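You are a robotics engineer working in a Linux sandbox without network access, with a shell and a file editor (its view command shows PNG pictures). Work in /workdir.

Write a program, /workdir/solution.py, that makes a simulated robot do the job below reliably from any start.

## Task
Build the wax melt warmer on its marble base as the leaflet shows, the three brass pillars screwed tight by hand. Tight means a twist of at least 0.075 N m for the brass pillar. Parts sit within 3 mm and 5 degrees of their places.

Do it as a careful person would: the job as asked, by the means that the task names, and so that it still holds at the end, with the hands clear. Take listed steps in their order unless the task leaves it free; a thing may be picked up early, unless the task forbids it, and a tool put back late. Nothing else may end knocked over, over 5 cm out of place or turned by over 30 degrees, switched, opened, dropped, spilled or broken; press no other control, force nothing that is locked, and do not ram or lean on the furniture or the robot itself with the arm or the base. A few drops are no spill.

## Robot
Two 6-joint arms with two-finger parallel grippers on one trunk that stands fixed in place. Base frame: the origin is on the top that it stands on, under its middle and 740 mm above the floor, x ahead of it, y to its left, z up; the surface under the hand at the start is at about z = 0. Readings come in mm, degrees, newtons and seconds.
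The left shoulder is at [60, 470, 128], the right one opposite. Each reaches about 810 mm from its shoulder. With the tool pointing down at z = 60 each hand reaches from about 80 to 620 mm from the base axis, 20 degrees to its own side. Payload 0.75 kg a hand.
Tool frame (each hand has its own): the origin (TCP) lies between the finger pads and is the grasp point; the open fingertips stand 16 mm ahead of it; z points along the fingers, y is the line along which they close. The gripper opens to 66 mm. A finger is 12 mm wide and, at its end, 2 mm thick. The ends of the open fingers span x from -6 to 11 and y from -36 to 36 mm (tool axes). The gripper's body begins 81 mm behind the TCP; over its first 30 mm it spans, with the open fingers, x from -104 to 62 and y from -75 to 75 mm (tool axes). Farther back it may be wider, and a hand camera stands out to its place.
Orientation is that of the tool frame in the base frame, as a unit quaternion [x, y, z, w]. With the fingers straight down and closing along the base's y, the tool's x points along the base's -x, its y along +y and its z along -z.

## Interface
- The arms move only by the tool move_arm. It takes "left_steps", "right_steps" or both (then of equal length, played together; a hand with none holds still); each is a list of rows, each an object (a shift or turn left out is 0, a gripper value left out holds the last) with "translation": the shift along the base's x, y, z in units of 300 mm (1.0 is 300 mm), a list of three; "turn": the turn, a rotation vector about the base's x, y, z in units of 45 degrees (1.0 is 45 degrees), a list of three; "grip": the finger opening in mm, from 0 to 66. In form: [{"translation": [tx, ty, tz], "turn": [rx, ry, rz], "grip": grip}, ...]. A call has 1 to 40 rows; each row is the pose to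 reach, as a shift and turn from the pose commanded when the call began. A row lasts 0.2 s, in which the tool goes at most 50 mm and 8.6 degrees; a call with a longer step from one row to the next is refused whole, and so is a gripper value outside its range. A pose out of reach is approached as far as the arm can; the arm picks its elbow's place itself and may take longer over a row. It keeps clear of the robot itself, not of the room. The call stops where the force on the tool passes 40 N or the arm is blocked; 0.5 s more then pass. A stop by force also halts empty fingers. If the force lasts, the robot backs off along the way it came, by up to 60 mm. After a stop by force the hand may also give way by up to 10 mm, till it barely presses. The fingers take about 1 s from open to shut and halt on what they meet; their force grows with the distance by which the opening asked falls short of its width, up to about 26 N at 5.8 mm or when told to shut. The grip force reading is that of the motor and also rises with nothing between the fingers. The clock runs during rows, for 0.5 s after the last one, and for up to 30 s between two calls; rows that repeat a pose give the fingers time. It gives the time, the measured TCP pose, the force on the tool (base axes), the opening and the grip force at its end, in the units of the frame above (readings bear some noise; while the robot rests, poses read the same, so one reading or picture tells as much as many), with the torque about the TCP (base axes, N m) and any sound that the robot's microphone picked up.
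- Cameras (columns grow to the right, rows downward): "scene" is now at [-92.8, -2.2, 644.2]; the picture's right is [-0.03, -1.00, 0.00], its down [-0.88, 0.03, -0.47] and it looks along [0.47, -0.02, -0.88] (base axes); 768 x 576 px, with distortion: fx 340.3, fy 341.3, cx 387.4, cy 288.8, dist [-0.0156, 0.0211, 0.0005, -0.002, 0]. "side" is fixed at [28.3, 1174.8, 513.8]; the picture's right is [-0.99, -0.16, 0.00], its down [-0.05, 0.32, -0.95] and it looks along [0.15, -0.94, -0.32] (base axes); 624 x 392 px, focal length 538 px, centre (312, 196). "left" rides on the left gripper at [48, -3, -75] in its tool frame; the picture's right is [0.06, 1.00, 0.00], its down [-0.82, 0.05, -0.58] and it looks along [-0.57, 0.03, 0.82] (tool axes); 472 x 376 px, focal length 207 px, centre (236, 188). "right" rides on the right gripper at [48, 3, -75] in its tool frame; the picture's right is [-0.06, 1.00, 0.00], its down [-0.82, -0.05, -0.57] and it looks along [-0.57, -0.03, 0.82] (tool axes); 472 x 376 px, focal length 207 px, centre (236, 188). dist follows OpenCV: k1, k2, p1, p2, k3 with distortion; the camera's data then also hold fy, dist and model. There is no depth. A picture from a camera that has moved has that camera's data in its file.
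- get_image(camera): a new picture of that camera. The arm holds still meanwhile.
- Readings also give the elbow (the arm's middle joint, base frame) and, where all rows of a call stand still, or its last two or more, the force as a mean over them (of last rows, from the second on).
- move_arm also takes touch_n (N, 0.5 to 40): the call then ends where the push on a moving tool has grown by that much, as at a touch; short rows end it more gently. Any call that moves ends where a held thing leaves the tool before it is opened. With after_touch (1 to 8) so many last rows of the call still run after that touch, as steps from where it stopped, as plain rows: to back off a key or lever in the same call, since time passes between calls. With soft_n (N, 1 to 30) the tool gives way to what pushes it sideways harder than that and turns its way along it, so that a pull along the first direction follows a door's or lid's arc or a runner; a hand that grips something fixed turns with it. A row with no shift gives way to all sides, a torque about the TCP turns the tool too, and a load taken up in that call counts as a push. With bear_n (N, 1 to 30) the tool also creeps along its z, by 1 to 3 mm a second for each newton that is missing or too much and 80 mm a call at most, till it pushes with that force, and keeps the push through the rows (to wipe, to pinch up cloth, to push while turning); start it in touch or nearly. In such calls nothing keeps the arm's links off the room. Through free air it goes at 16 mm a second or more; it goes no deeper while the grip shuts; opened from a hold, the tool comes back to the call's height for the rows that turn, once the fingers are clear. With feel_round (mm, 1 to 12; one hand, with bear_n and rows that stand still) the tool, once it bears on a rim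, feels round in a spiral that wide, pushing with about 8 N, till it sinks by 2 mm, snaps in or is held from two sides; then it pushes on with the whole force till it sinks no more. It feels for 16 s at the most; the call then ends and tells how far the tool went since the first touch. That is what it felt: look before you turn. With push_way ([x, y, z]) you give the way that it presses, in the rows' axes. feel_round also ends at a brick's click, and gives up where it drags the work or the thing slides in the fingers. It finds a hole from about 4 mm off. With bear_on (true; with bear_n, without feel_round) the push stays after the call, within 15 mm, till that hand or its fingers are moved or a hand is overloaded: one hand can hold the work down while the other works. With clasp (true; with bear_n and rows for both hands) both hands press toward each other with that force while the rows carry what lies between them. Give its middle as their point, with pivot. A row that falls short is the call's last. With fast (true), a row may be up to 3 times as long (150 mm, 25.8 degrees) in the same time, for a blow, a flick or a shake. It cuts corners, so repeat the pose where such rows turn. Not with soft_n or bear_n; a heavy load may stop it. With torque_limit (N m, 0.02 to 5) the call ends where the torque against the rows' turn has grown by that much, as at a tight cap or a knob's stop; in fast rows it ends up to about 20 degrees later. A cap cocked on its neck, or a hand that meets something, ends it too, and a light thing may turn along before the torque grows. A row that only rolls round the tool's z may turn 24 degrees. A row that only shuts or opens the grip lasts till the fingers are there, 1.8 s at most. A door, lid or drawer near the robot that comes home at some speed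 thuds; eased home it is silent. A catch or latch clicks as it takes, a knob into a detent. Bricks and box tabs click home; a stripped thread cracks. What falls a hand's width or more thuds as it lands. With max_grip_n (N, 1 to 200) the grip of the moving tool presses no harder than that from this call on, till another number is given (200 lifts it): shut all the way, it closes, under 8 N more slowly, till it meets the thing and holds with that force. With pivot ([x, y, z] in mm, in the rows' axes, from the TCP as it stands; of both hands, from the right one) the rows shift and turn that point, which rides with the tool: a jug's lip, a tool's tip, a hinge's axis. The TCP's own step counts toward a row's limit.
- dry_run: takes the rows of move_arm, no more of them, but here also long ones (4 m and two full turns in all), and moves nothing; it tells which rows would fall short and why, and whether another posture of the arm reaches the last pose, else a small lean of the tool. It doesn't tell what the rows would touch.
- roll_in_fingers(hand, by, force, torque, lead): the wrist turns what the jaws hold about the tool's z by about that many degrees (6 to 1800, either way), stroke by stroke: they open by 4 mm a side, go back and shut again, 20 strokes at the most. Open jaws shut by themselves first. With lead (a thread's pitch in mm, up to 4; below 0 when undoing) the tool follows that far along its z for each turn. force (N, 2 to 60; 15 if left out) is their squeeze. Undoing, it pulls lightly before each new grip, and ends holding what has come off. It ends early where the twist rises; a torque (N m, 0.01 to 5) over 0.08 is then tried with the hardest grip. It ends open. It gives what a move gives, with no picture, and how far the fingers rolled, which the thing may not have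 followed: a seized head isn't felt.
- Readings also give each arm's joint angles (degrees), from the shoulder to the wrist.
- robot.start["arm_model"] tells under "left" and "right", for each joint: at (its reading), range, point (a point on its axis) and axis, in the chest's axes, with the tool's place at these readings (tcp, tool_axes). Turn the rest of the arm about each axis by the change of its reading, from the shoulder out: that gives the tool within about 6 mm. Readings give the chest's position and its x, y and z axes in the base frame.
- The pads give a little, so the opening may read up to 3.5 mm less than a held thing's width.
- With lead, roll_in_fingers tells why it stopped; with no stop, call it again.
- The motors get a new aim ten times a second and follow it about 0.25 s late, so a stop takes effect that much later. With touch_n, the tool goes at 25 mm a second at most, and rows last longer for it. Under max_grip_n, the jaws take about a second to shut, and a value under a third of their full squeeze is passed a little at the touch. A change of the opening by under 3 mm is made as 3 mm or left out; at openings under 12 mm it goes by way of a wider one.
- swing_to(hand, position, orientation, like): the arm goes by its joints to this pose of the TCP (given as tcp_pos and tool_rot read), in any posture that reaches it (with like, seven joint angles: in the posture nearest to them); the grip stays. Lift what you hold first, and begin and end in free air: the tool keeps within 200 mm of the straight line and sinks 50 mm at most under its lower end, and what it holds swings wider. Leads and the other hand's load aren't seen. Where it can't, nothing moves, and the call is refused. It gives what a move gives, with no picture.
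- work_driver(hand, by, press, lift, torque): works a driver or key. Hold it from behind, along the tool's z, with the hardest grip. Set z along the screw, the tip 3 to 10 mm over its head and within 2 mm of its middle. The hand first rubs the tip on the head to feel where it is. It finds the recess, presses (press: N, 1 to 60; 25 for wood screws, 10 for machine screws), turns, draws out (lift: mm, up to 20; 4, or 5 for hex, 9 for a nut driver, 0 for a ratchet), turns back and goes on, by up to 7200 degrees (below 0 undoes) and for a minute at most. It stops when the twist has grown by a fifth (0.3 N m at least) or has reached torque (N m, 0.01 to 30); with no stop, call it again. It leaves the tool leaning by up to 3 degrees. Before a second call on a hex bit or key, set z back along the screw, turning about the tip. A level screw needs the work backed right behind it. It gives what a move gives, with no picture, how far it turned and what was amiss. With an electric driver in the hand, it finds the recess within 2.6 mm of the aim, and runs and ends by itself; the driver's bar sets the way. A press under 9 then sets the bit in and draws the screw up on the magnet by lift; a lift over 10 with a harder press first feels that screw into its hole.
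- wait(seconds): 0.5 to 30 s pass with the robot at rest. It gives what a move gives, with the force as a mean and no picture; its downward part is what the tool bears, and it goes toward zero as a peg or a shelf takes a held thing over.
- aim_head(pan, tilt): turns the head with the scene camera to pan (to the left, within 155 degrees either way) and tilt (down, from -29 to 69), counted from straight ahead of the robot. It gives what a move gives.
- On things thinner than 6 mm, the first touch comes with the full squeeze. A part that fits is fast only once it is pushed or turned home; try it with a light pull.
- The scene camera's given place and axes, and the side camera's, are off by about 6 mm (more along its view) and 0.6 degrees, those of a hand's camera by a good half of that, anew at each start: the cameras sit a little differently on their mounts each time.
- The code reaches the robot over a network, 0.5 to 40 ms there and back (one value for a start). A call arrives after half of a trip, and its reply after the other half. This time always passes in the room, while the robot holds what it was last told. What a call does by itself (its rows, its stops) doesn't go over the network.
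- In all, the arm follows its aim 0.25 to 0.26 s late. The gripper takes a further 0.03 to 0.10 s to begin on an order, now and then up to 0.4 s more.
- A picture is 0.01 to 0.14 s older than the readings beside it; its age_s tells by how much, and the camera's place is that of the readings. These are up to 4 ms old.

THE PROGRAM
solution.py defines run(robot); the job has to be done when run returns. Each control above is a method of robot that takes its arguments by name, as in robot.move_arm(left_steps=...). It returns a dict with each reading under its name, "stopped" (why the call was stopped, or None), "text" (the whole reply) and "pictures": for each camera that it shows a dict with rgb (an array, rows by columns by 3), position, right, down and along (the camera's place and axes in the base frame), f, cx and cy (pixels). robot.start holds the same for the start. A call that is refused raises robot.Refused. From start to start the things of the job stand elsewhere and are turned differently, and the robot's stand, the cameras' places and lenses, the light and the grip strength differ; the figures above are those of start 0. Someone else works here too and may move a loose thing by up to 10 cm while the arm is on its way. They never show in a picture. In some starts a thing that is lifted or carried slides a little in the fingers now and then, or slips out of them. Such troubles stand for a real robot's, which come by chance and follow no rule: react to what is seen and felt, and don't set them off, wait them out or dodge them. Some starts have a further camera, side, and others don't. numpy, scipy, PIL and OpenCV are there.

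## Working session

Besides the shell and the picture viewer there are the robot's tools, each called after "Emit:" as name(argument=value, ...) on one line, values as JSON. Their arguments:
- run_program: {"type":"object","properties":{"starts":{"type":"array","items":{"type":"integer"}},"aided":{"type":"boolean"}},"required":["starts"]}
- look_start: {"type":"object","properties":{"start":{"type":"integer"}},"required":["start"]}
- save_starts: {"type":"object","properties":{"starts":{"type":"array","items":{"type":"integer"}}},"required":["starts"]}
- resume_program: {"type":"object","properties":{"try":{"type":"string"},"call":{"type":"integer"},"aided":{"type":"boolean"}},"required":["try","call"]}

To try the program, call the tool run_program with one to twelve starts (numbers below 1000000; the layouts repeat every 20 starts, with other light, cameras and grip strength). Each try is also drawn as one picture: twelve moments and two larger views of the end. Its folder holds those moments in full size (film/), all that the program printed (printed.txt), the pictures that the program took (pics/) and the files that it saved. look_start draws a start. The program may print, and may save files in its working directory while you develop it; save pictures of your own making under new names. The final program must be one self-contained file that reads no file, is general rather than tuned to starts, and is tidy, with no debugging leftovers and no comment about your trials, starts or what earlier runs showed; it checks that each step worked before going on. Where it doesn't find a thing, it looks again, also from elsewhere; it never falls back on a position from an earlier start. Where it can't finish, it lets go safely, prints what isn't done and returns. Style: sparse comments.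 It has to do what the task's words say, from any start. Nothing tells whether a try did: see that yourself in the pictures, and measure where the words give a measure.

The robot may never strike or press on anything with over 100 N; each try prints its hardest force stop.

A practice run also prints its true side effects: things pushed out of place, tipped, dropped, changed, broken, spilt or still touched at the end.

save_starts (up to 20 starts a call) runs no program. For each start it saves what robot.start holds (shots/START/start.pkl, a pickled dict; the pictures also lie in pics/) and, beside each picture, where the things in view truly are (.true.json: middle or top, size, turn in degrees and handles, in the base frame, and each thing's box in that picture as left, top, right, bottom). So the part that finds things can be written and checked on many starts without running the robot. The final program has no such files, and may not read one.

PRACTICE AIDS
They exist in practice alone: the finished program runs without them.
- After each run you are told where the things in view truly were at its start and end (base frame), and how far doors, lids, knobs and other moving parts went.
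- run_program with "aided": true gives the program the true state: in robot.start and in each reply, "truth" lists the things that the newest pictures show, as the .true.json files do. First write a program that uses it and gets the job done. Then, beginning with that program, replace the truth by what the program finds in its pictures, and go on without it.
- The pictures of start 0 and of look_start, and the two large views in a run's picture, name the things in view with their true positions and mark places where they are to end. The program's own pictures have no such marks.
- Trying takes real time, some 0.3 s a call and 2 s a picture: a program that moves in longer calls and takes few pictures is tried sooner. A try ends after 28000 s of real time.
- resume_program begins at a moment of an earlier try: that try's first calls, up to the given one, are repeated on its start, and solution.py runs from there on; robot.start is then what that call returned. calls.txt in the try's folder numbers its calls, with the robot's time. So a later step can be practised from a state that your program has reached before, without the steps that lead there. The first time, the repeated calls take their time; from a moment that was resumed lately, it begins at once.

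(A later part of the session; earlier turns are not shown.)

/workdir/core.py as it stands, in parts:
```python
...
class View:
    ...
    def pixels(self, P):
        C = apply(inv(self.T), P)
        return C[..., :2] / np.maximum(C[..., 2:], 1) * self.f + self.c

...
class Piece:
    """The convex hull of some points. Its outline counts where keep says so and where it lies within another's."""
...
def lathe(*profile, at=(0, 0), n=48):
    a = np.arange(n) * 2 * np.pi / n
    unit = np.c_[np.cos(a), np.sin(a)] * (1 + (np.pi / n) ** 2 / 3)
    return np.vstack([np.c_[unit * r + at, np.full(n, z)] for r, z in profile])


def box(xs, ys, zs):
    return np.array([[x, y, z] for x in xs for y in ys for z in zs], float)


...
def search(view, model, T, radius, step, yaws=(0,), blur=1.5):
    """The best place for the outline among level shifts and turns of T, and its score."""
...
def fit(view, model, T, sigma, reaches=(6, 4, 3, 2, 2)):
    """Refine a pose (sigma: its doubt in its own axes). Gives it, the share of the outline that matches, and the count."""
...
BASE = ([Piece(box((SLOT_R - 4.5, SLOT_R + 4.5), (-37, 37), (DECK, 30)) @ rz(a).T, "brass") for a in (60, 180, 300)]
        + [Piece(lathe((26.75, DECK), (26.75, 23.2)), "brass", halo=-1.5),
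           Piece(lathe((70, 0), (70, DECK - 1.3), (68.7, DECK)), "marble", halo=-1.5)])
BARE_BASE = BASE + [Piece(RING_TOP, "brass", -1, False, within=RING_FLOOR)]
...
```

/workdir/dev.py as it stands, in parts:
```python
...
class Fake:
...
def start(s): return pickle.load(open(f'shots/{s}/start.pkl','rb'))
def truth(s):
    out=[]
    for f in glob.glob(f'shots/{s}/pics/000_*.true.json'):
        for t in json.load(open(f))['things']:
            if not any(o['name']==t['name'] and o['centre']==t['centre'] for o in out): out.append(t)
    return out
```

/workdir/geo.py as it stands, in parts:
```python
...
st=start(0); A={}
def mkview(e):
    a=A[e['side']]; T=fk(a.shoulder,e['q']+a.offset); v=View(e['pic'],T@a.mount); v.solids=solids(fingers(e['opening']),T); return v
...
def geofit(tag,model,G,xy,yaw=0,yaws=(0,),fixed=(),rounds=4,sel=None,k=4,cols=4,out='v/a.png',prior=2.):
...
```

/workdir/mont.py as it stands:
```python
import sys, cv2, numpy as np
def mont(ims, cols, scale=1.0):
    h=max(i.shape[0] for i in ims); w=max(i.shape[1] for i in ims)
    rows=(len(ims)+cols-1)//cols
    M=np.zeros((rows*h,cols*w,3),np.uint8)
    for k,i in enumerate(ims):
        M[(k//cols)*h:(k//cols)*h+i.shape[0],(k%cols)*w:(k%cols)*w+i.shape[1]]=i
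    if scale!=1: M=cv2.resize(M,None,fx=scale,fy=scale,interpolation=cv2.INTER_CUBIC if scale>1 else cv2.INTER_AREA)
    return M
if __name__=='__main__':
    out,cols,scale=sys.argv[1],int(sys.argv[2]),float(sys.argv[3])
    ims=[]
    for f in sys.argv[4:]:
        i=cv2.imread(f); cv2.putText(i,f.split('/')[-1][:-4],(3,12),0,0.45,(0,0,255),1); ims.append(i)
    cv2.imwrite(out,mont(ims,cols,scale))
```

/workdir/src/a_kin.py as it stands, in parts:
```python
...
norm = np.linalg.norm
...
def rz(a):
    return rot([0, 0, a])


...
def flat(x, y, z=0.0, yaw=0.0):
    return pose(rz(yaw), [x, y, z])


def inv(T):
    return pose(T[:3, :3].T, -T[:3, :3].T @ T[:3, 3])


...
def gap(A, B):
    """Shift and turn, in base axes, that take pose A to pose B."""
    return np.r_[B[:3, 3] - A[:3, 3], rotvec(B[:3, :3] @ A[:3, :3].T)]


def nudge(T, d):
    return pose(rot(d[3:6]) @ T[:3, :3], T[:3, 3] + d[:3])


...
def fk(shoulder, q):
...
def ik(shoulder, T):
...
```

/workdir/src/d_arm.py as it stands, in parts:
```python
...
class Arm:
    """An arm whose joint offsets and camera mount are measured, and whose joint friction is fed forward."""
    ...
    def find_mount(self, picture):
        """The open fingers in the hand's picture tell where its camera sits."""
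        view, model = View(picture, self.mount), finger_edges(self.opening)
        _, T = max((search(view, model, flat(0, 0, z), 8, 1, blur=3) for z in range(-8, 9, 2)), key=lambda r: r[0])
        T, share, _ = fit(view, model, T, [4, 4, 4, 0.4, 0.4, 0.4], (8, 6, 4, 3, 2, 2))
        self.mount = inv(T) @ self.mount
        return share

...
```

View /workdir/v/a.png

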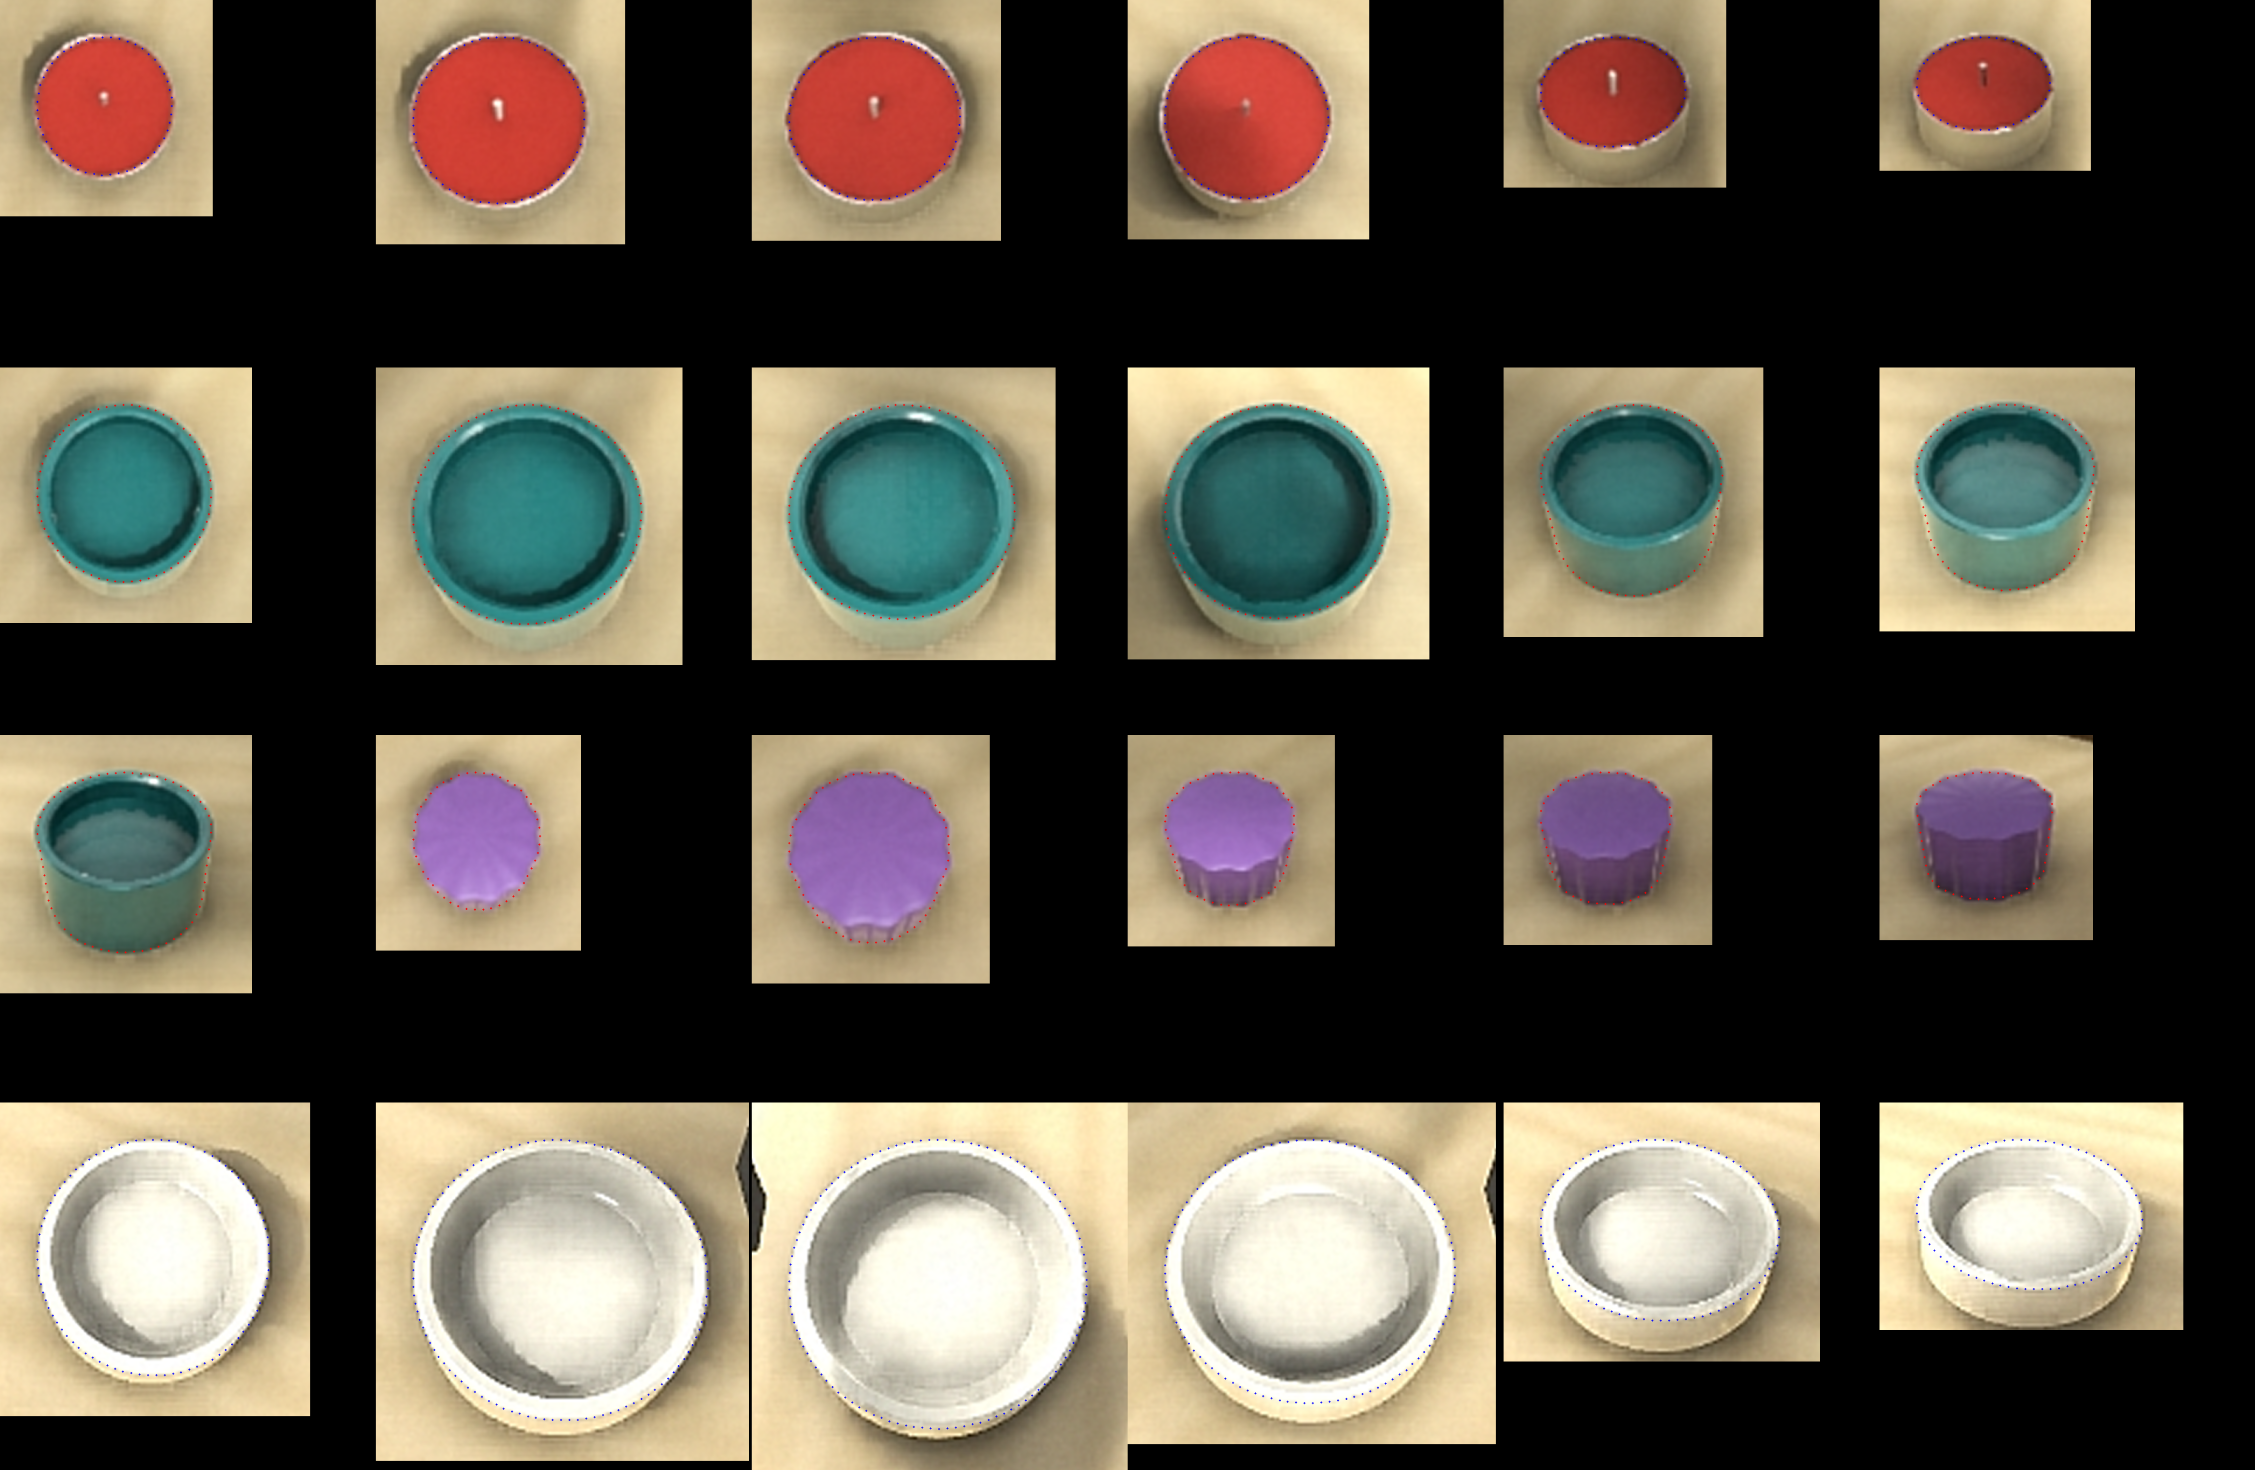

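```bash
cd /workdir && cat > t3.py <<'EOF'
from geo import *
I=[]
def plate(G):
    M=[Piece(lathe((G['r'],0),(G['r'],G['t'])),'black',halo=-1),Piece(lathe((G['ro'],G['t']),(G['ro'],G['h'])),None,halo=-8)]
    top,bot=lathe((G['ri'],G['h'])),lathe((G['ri0'],0))
    M=M[:1]; M[0].planes=None
    M+=[Piece(top,'black',-1,False,within=bot),Piece(bot,'black',-1,False,within=top)]
    for a in (0,120,240):
        at=rz(a)[:2,0]*G['R']; top,bot=lathe((G['rh'],G['t']),at=at,n=16),lathe((G['rh0'],0),at=at,n=16)
        M+=[Piece(top,'black',-1,False,within=bot),Piece(bot,'black',-1,False,within=top)]
    return M
I+=geofit('plate',plate,dict(r=68,t=4,ro=24,h=17,ri=20,ri0=20,R=56,rh=4,rh0=4),(128,-245),20,yaws=range(-60,60,4),fixed=('ro',),k=2)
cv2.imwrite('v/a.png',mont(I,4,.8))
def pillars(G):
    return [Piece(lathe((G['r'],22),(G['r'],G['h']),at=(0,y),n=24),'brass',keep=lambda x,y,z:z>26) for y in (-G['d'],0,G['d'])]+[Piece(box((-G['w'],G['w']),(-G['l'],G['l']),(0,G['hb'])),'wood',halo=-1)]
I=geofit('block',pillars,dict(r=7,h=99,d=50,w=21,l=75,hb=22),(351,-168),-86,yaws=(-4,-2,0,2,4),k=3)
cv2.imwrite('v/b.png',mont(I[3:],3,.9))
def panes(G):
    return [Piece(box((-G['a'],G['a']),(y-1.5,y+1.5),(G['z0'],G['h'])),'amber',keep=lambda x,y,z:z>26) for y in (-G['d'],0,G['d'])]+[Piece(box((-G['w'],G['w']),(-G['l'],G['l']),(0,G['hb'])),'wood',halo=-1)]
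I=geofit('stand',panes,dict(a=34,z0=24,h=86,d=50,w=45,l=75,hb=10),(355,158),-72,yaws=(-4,-2,0,2,4),k=3,fixed=('z0',))
cv2.imwrite('v/c.png',mont([I[i] for i in (0,3,5,6,7,9)],3,.9))
EOF
python t3.py
```

```text
plate {'r': 68.18, 't': 5.67, 'ro': 24.0, 'h': 17.45, 'ri': 21.03, 'ri0': 21.77, 'R': 56.0, 'rh': 4.0, 'rh0': 4.0} 0.09 [ 136.65 -247.48    0.01] -15.0
[[ 0.6   0.05  0.15 -0.02 -0.38 -0.34 -0.4 ]
 [-0.66 -0.1  -0.35 -0.38  0.11  0.15  0.04]
 [ 0.01  0.14 -0.11 -0.21 -0.13  0.05  0.07]]
block {'r': 6.39, 'h': 101.6, 'd': 50.06, 'w': 20.48, 'l': 74.7, 'hb': 21.9} 0.27 [ 352.24 -168.23    0.62] -84.8
[[ 0.07  0.05  0.01 -0.24 -0.12  0.15 -0.03 -0.84 -1.19]
 [-0.14  0.24 -0.1   0.6  -0.26 -0.    0.08  0.02  0.74]
 [ 0.62  0.06  1.13 -0.02 -0.44 -1.28  2.36 -0.49 -1.47]]
stand {'a': 33.48, 'z0': 24.0, 'h': 83.84, 'd': 50.28, 'w': 44.98, 'l': 74.92, 'hb': 8.24} 0.24 [356.8  158.68  -0.3 ] -71.2
[[ 0.58  0.76  0.53 -0.1   0.26 -0.02 -0.02 -0.57  0.03 -0.7 ]
 [-1.13 -0.   -1.75 -1.16  0.36 -0.62 -0.75  0.44 -1.44  0.03]
 [-0.3  -0.05  0.55 -0.19 -0.09  0.07  0.63  0.1   0.94  1.11]]
```

View /workdir/v/a.png

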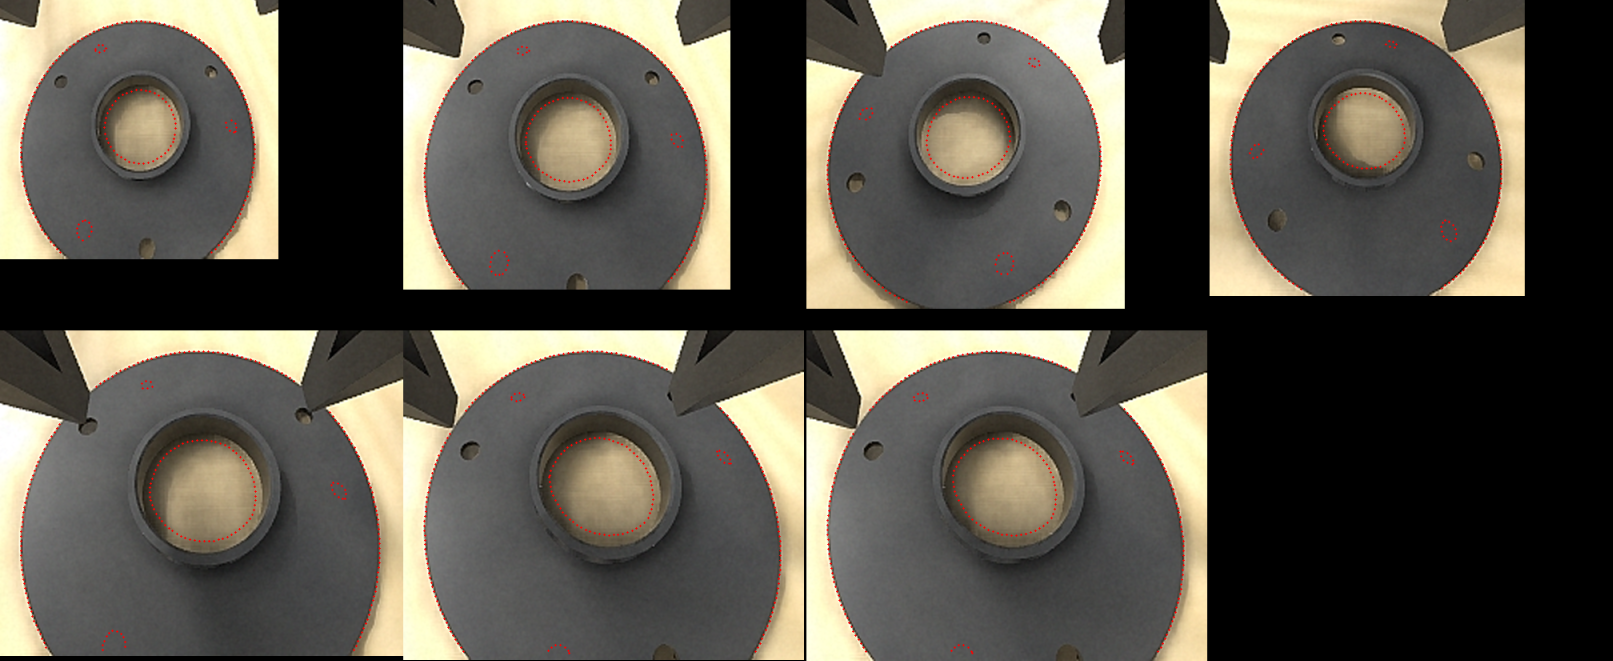

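View /workdir/v/b.png

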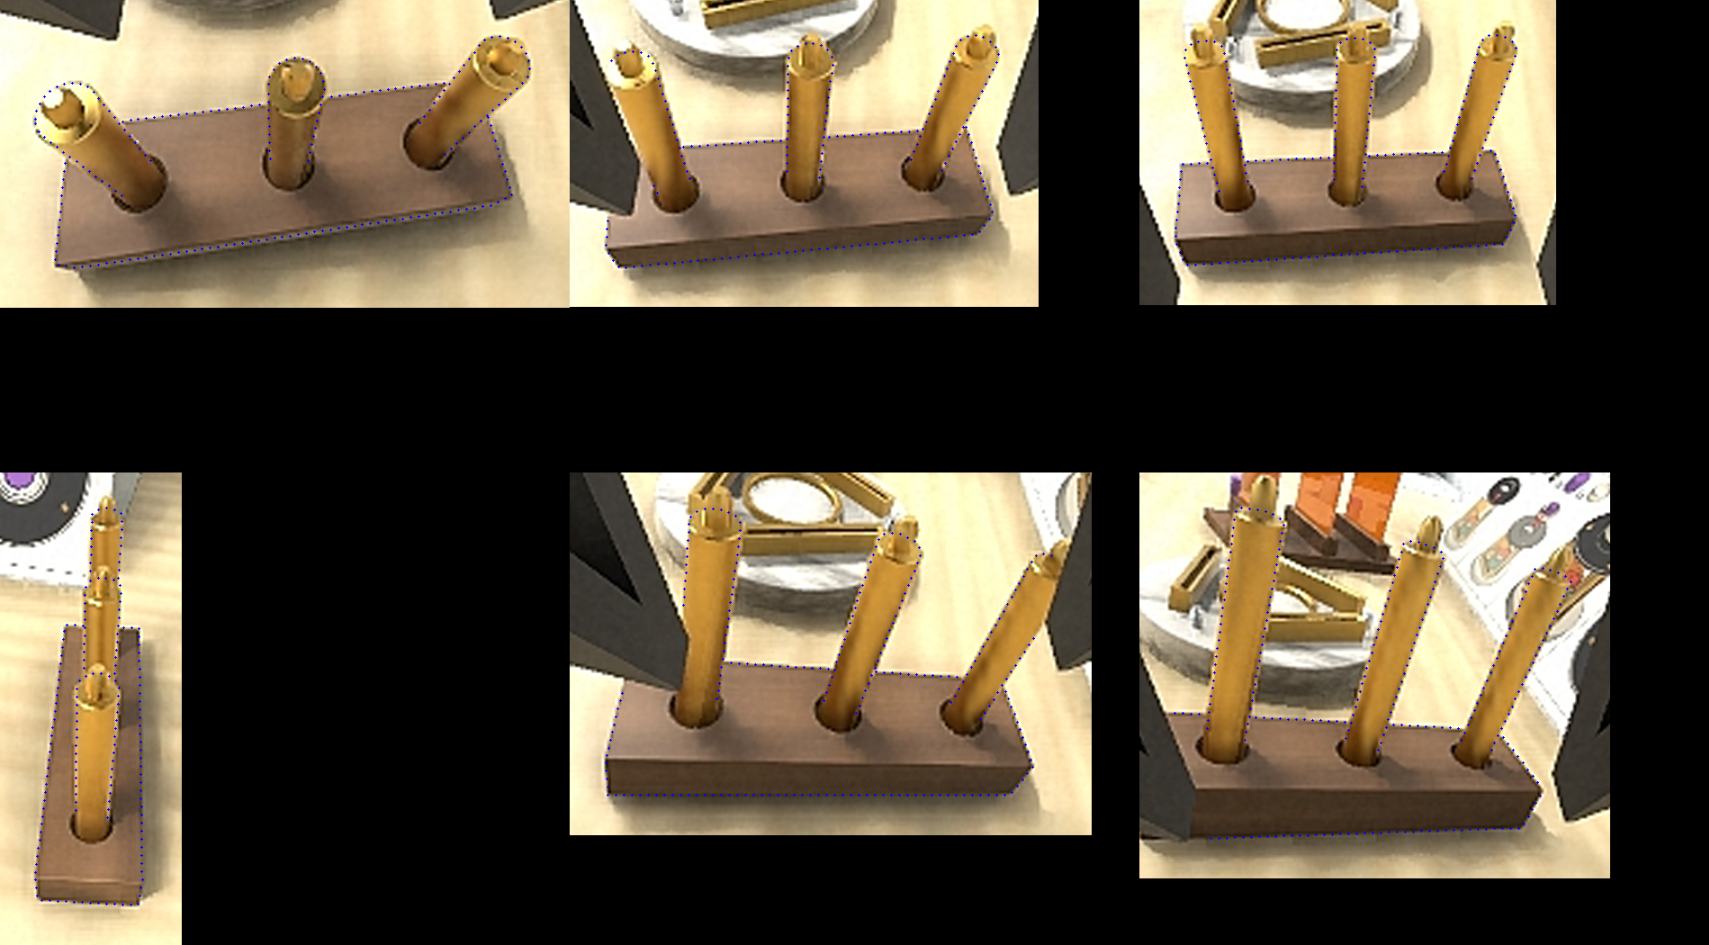

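View /workdir/v/c.png

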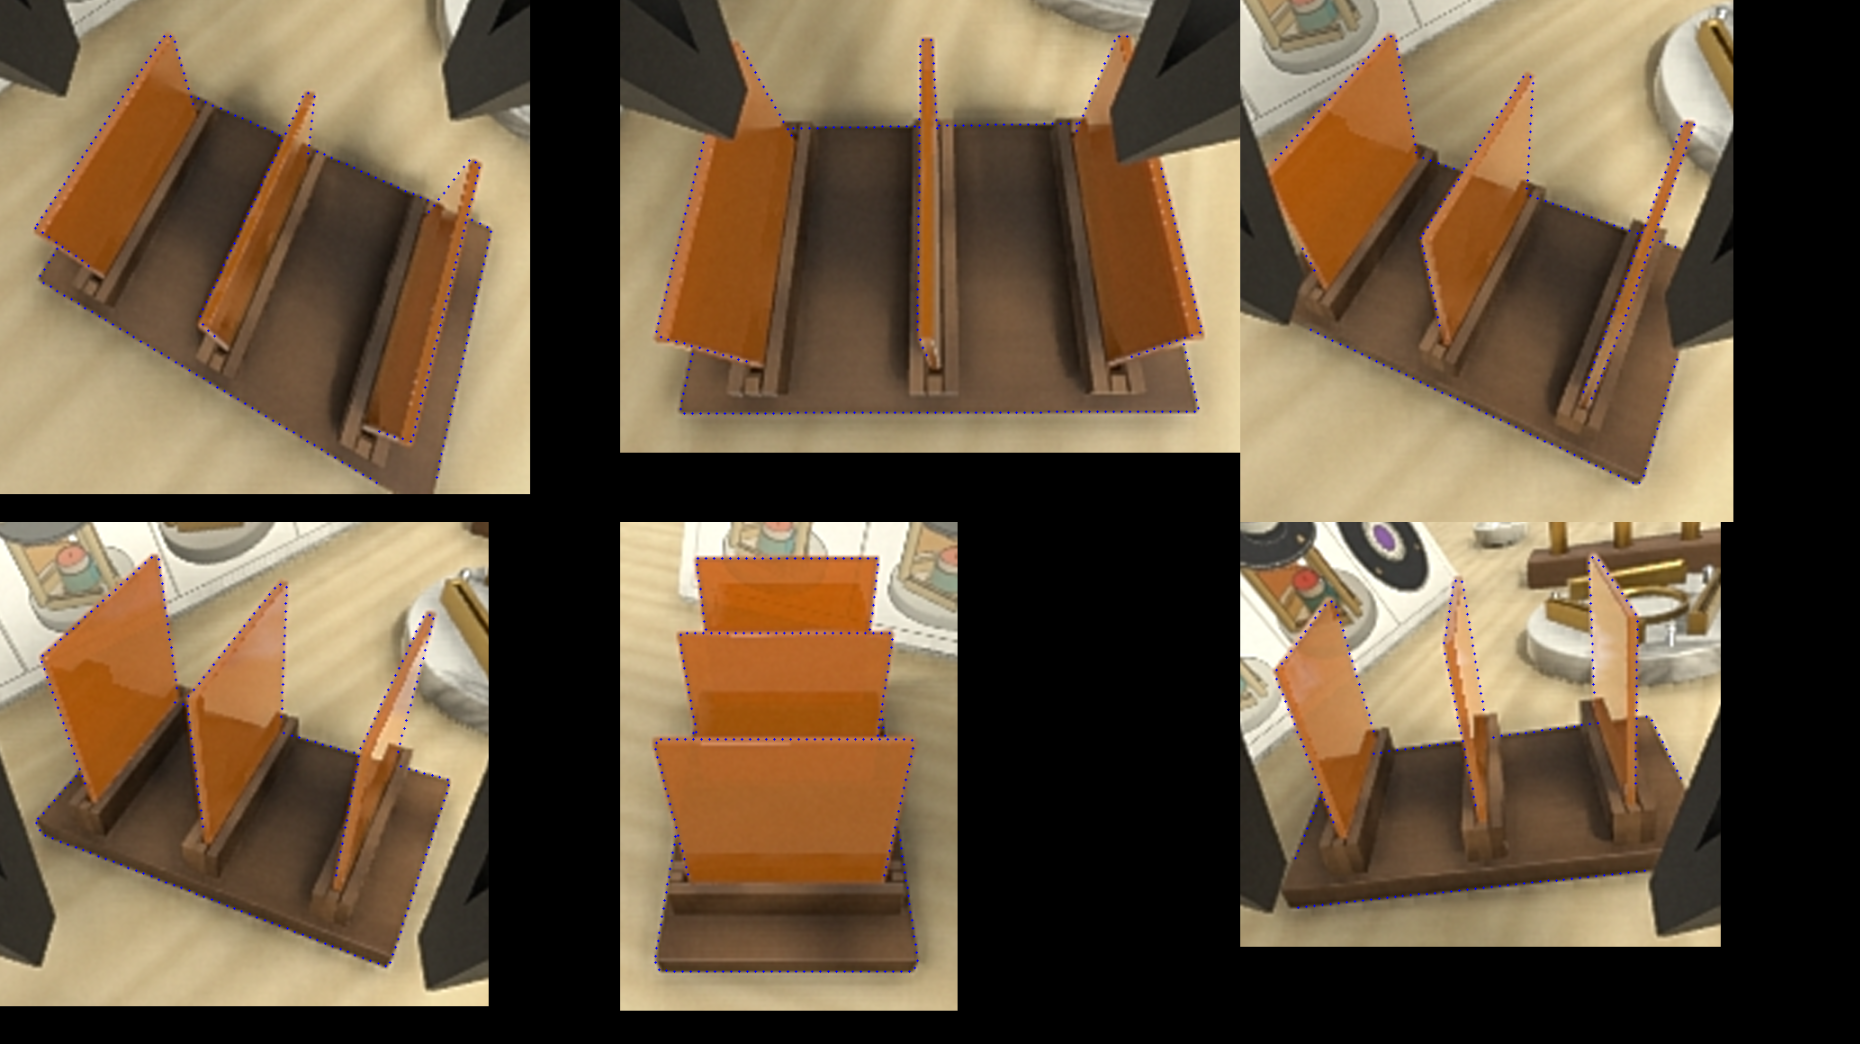

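```bash
cd /workdir && cat > t3.py <<'EOF'
from geo import *
I=[]
def plate(G):
    M=[Piece(lathe((G['r'],0),(G['r'],G['t'])),'black',solid=False)]
    top,bot=lathe((G['ri'],G['h'])),lathe((G['ri0'],0))
    M+=[Piece(top,'white',-1,False)]
    for a in (0,120,240):
        at=rz(a)[:2,0]*G['R']; top=lathe((G['rh'],G['t2']),at=at,n=16)
        M+=[Piece(top,'white',-1,False)]
    return M
I+=geofit('plate',plate,dict(r=68,t=5,t2=5,h=17,ri=22,ri0=20,R=56,rh=4),(136,-247),20,yaws=range(-60,60,4),fixed=('ri0',),k=3)
G=dict(r=68,t=5,h=17)
cv2.imwrite('v/a.png',mont([I[1],I[4]],4,1))
# scale check
import geo
L3=[e for e in pickle.load(open('runs/003_start0/log.pkl','rb')) if 'pic' in e]
S={h:[] for h in A}
E=[e for e in L if e['tag']=='base']
for e in L3[:19]+L3[24:43]:
    a=A[e['h']]; E.append(dict(side=e['h'],q=ik(a.shoulder,e['M'])[0:6],pic=e['pic'],opening=66))
for e in E:
    v=mkview(e); sc,T=search(v,BASE,flat(318,-25,0,-10),25,3,(-3,0,3))
    T,sh,n=fit(v,BARE_BASE,T,[20,20,20,5,5,5],(6,5,4,3,2,2))
    if sh>.8: S[e['side']].append((e['q'],inv(v.T)@T))
m0={}
for h in A:
    a=Arm(Fake(st),h); a.find_mount(st['pictures'][h]); m0[h]=a.mount
def run(sm,free):
    def misses(x,raw=False):
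        out=[]; base=flat(x[24],x[25],0,x[26])
        for k,h in enumerate(A):
            y=x[12*k:12*k+12]; cam=nudge(m0[h],y[6:])
            for q,seen in S[h]:
                sn=seen.copy(); sn[:3,3]*=1+x[27]/100
                out.append(gap(base,fk(A[h].shoulder,q+y[:6])@cam@sn)/[.5,.5,.8,.4,.4,.2])
        if raw: return np.array(out)
        return np.r_[np.ravel(out),x[:24]/np.tile([1.5,1.5,2,2.5,2.5,2.5,sm,sm,sm,.25,.25,.25],2),x[27]/free]
    x=least_squares(misses,np.r_[np.zeros(24),310,-23,-10,0],loss='soft_l1').x
    print(x[:12],x[12:24],x[24:],np.sqrt((misses(x,True)**2).mean(0)),sep='\n')
print({h:len(S[h]) for h in S})
run(.5,.01); run(.5,5); run(5,5)
EOF
python t3.py
```

```text
plate {'r': 68.28, 't': 5.45, 't2': 6.05, 'h': 16.45, 'ri': 24.86, 'ri0': 20.0, 'R': 56.17, 'rh': 3.92} 0.13 [ 136.64 -247.41   -0.02] 19.3
[[ 0.57  0.02  0.06  0.02 -0.4  -0.33 -0.36]
 [-0.73 -0.15 -0.41 -0.52  0.08  0.09  0.03]
 [-0.02  0.12 -0.05 -0.31 -0.09  0.06  0.09]]
{'left': 25, 'right': 30}
[-0.17  0.14  0.13  1.48 -1.32  1.98 -0.47 -0.15  1.05  0.05  0.15  0.05]
[ 1.55  0.55 -0.07 -3.49 -3.01 -2.18  0.25 -0.45  0.56 -0.21 -0.01  0.06]
[313.92 -22.76  -9.48  -0.  ]
[0.74 0.6  0.53 0.9  1.06 0.92]
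[-0.16  0.21  0.07  1.48 -1.3   1.98 -0.5  -0.14  1.15  0.05  0.14  0.05]
[ 1.54  0.63 -0.13 -3.49 -2.99 -2.19  0.22 -0.45  0.69 -0.21 -0.03  0.06]
[313.99 -22.75  -9.48  -0.2 ]
[0.69 0.57 0.57 0.89 1.07 0.92]
[-0.17 -0.01  0.18  1.43 -1.33  1.98 -0.98 -0.33  2.72  0.    0.24  0.02]
[ 1.58  0.52 -0.12 -3.51 -2.92 -2.13  0.3  -0.74  1.75 -0.26 -0.06 -0.01]
[313.78 -22.92  -9.43  -0.3 ]
[0.62 0.47 0.61 0.89 1.06 0.91]
```

View /workdir/v/a.png

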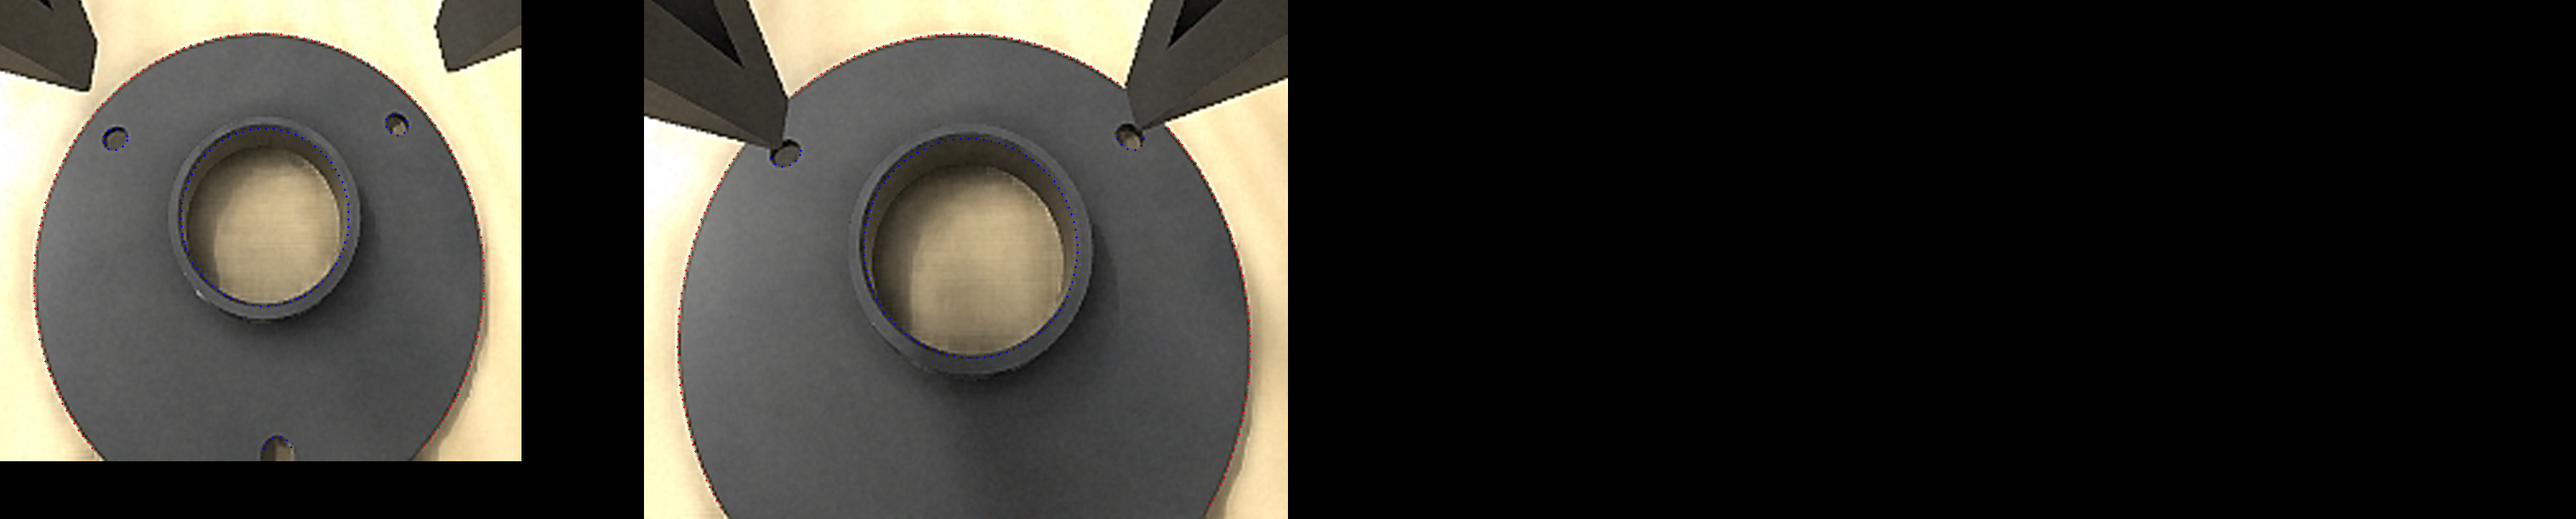

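```bash
cd /workdir && cat > t4.py <<'EOF'
from dev import *
ims=[]
for s in range(20):
    st=start(s); v=View(st['pictures']['scene'])
    xs=np.arange(750,0,-2.2); ys=np.arange(560,-560,-2.2)
    P=np.stack([*np.meshgrid(xs,ys,indexing='ij'),np.zeros((len(xs),len(ys)))],-1)
    uv=v.pixels(P).astype(np.float32)
    im=cv2.remap(v.rgb[...,::-1],uv[...,0],uv[...,1],cv2.INTER_LINEAR); cv2.putText(im,str(s),(3,15),0,.6,(0,0,255),2); ims.append(im)
cv2.imwrite('v/a.png',mont(ims,4))
for s in range(20):
    tr=truth(s); out=[]
    for t in tr:
        if t['name'].split()[-1] in('holder','light','plate','dish','melt'):
            best=min(((np.linalg.norm(np.subtract(o['centre'],t['centre'])[:2]),o['name']) for o in tr if 'tube' in o['name'] or 'foot' in o['name']),default=(999,''))
            if best[0]<140: out.append((t['name'].split()[-1],int(best[0]),best[1]))
    print(s,out)
print({t['name']:t['size'] for s in range(20) for t in truth(s) if 'mould' in t['name'] or 'leaflet' in t['name']})
EOF
python t4.py
```

```text
0 []
1 [('plate', 138, 'medium mould tube')]
2 [('plate', 125, 'wide mould tube')]
3 [('dish', 130, 'medium mould tube')]
4 [('plate', 137, 'medium mould tube')]
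5 []
6 [('plate', 139, 'wide mould tube')]
7 []
8 [('plate', 114, 'medium mould tube')]
9 []
10 []
11 []
12 [('plate', 123, 'wide mould tube')]
13 []
14 []
15 []
16 []
17 []
18 []
19 [('plate', 135, 'medium mould tube')]
{'warmer leaflet': [420.0, 193.0, 265.0], 'medium mould tube': [43.0, 43.0, 80.0], 'wide mould tube': [50.0, 50.0, 62.0], 'slim mould tube': [36.0, 36.0, 100.0]}
```

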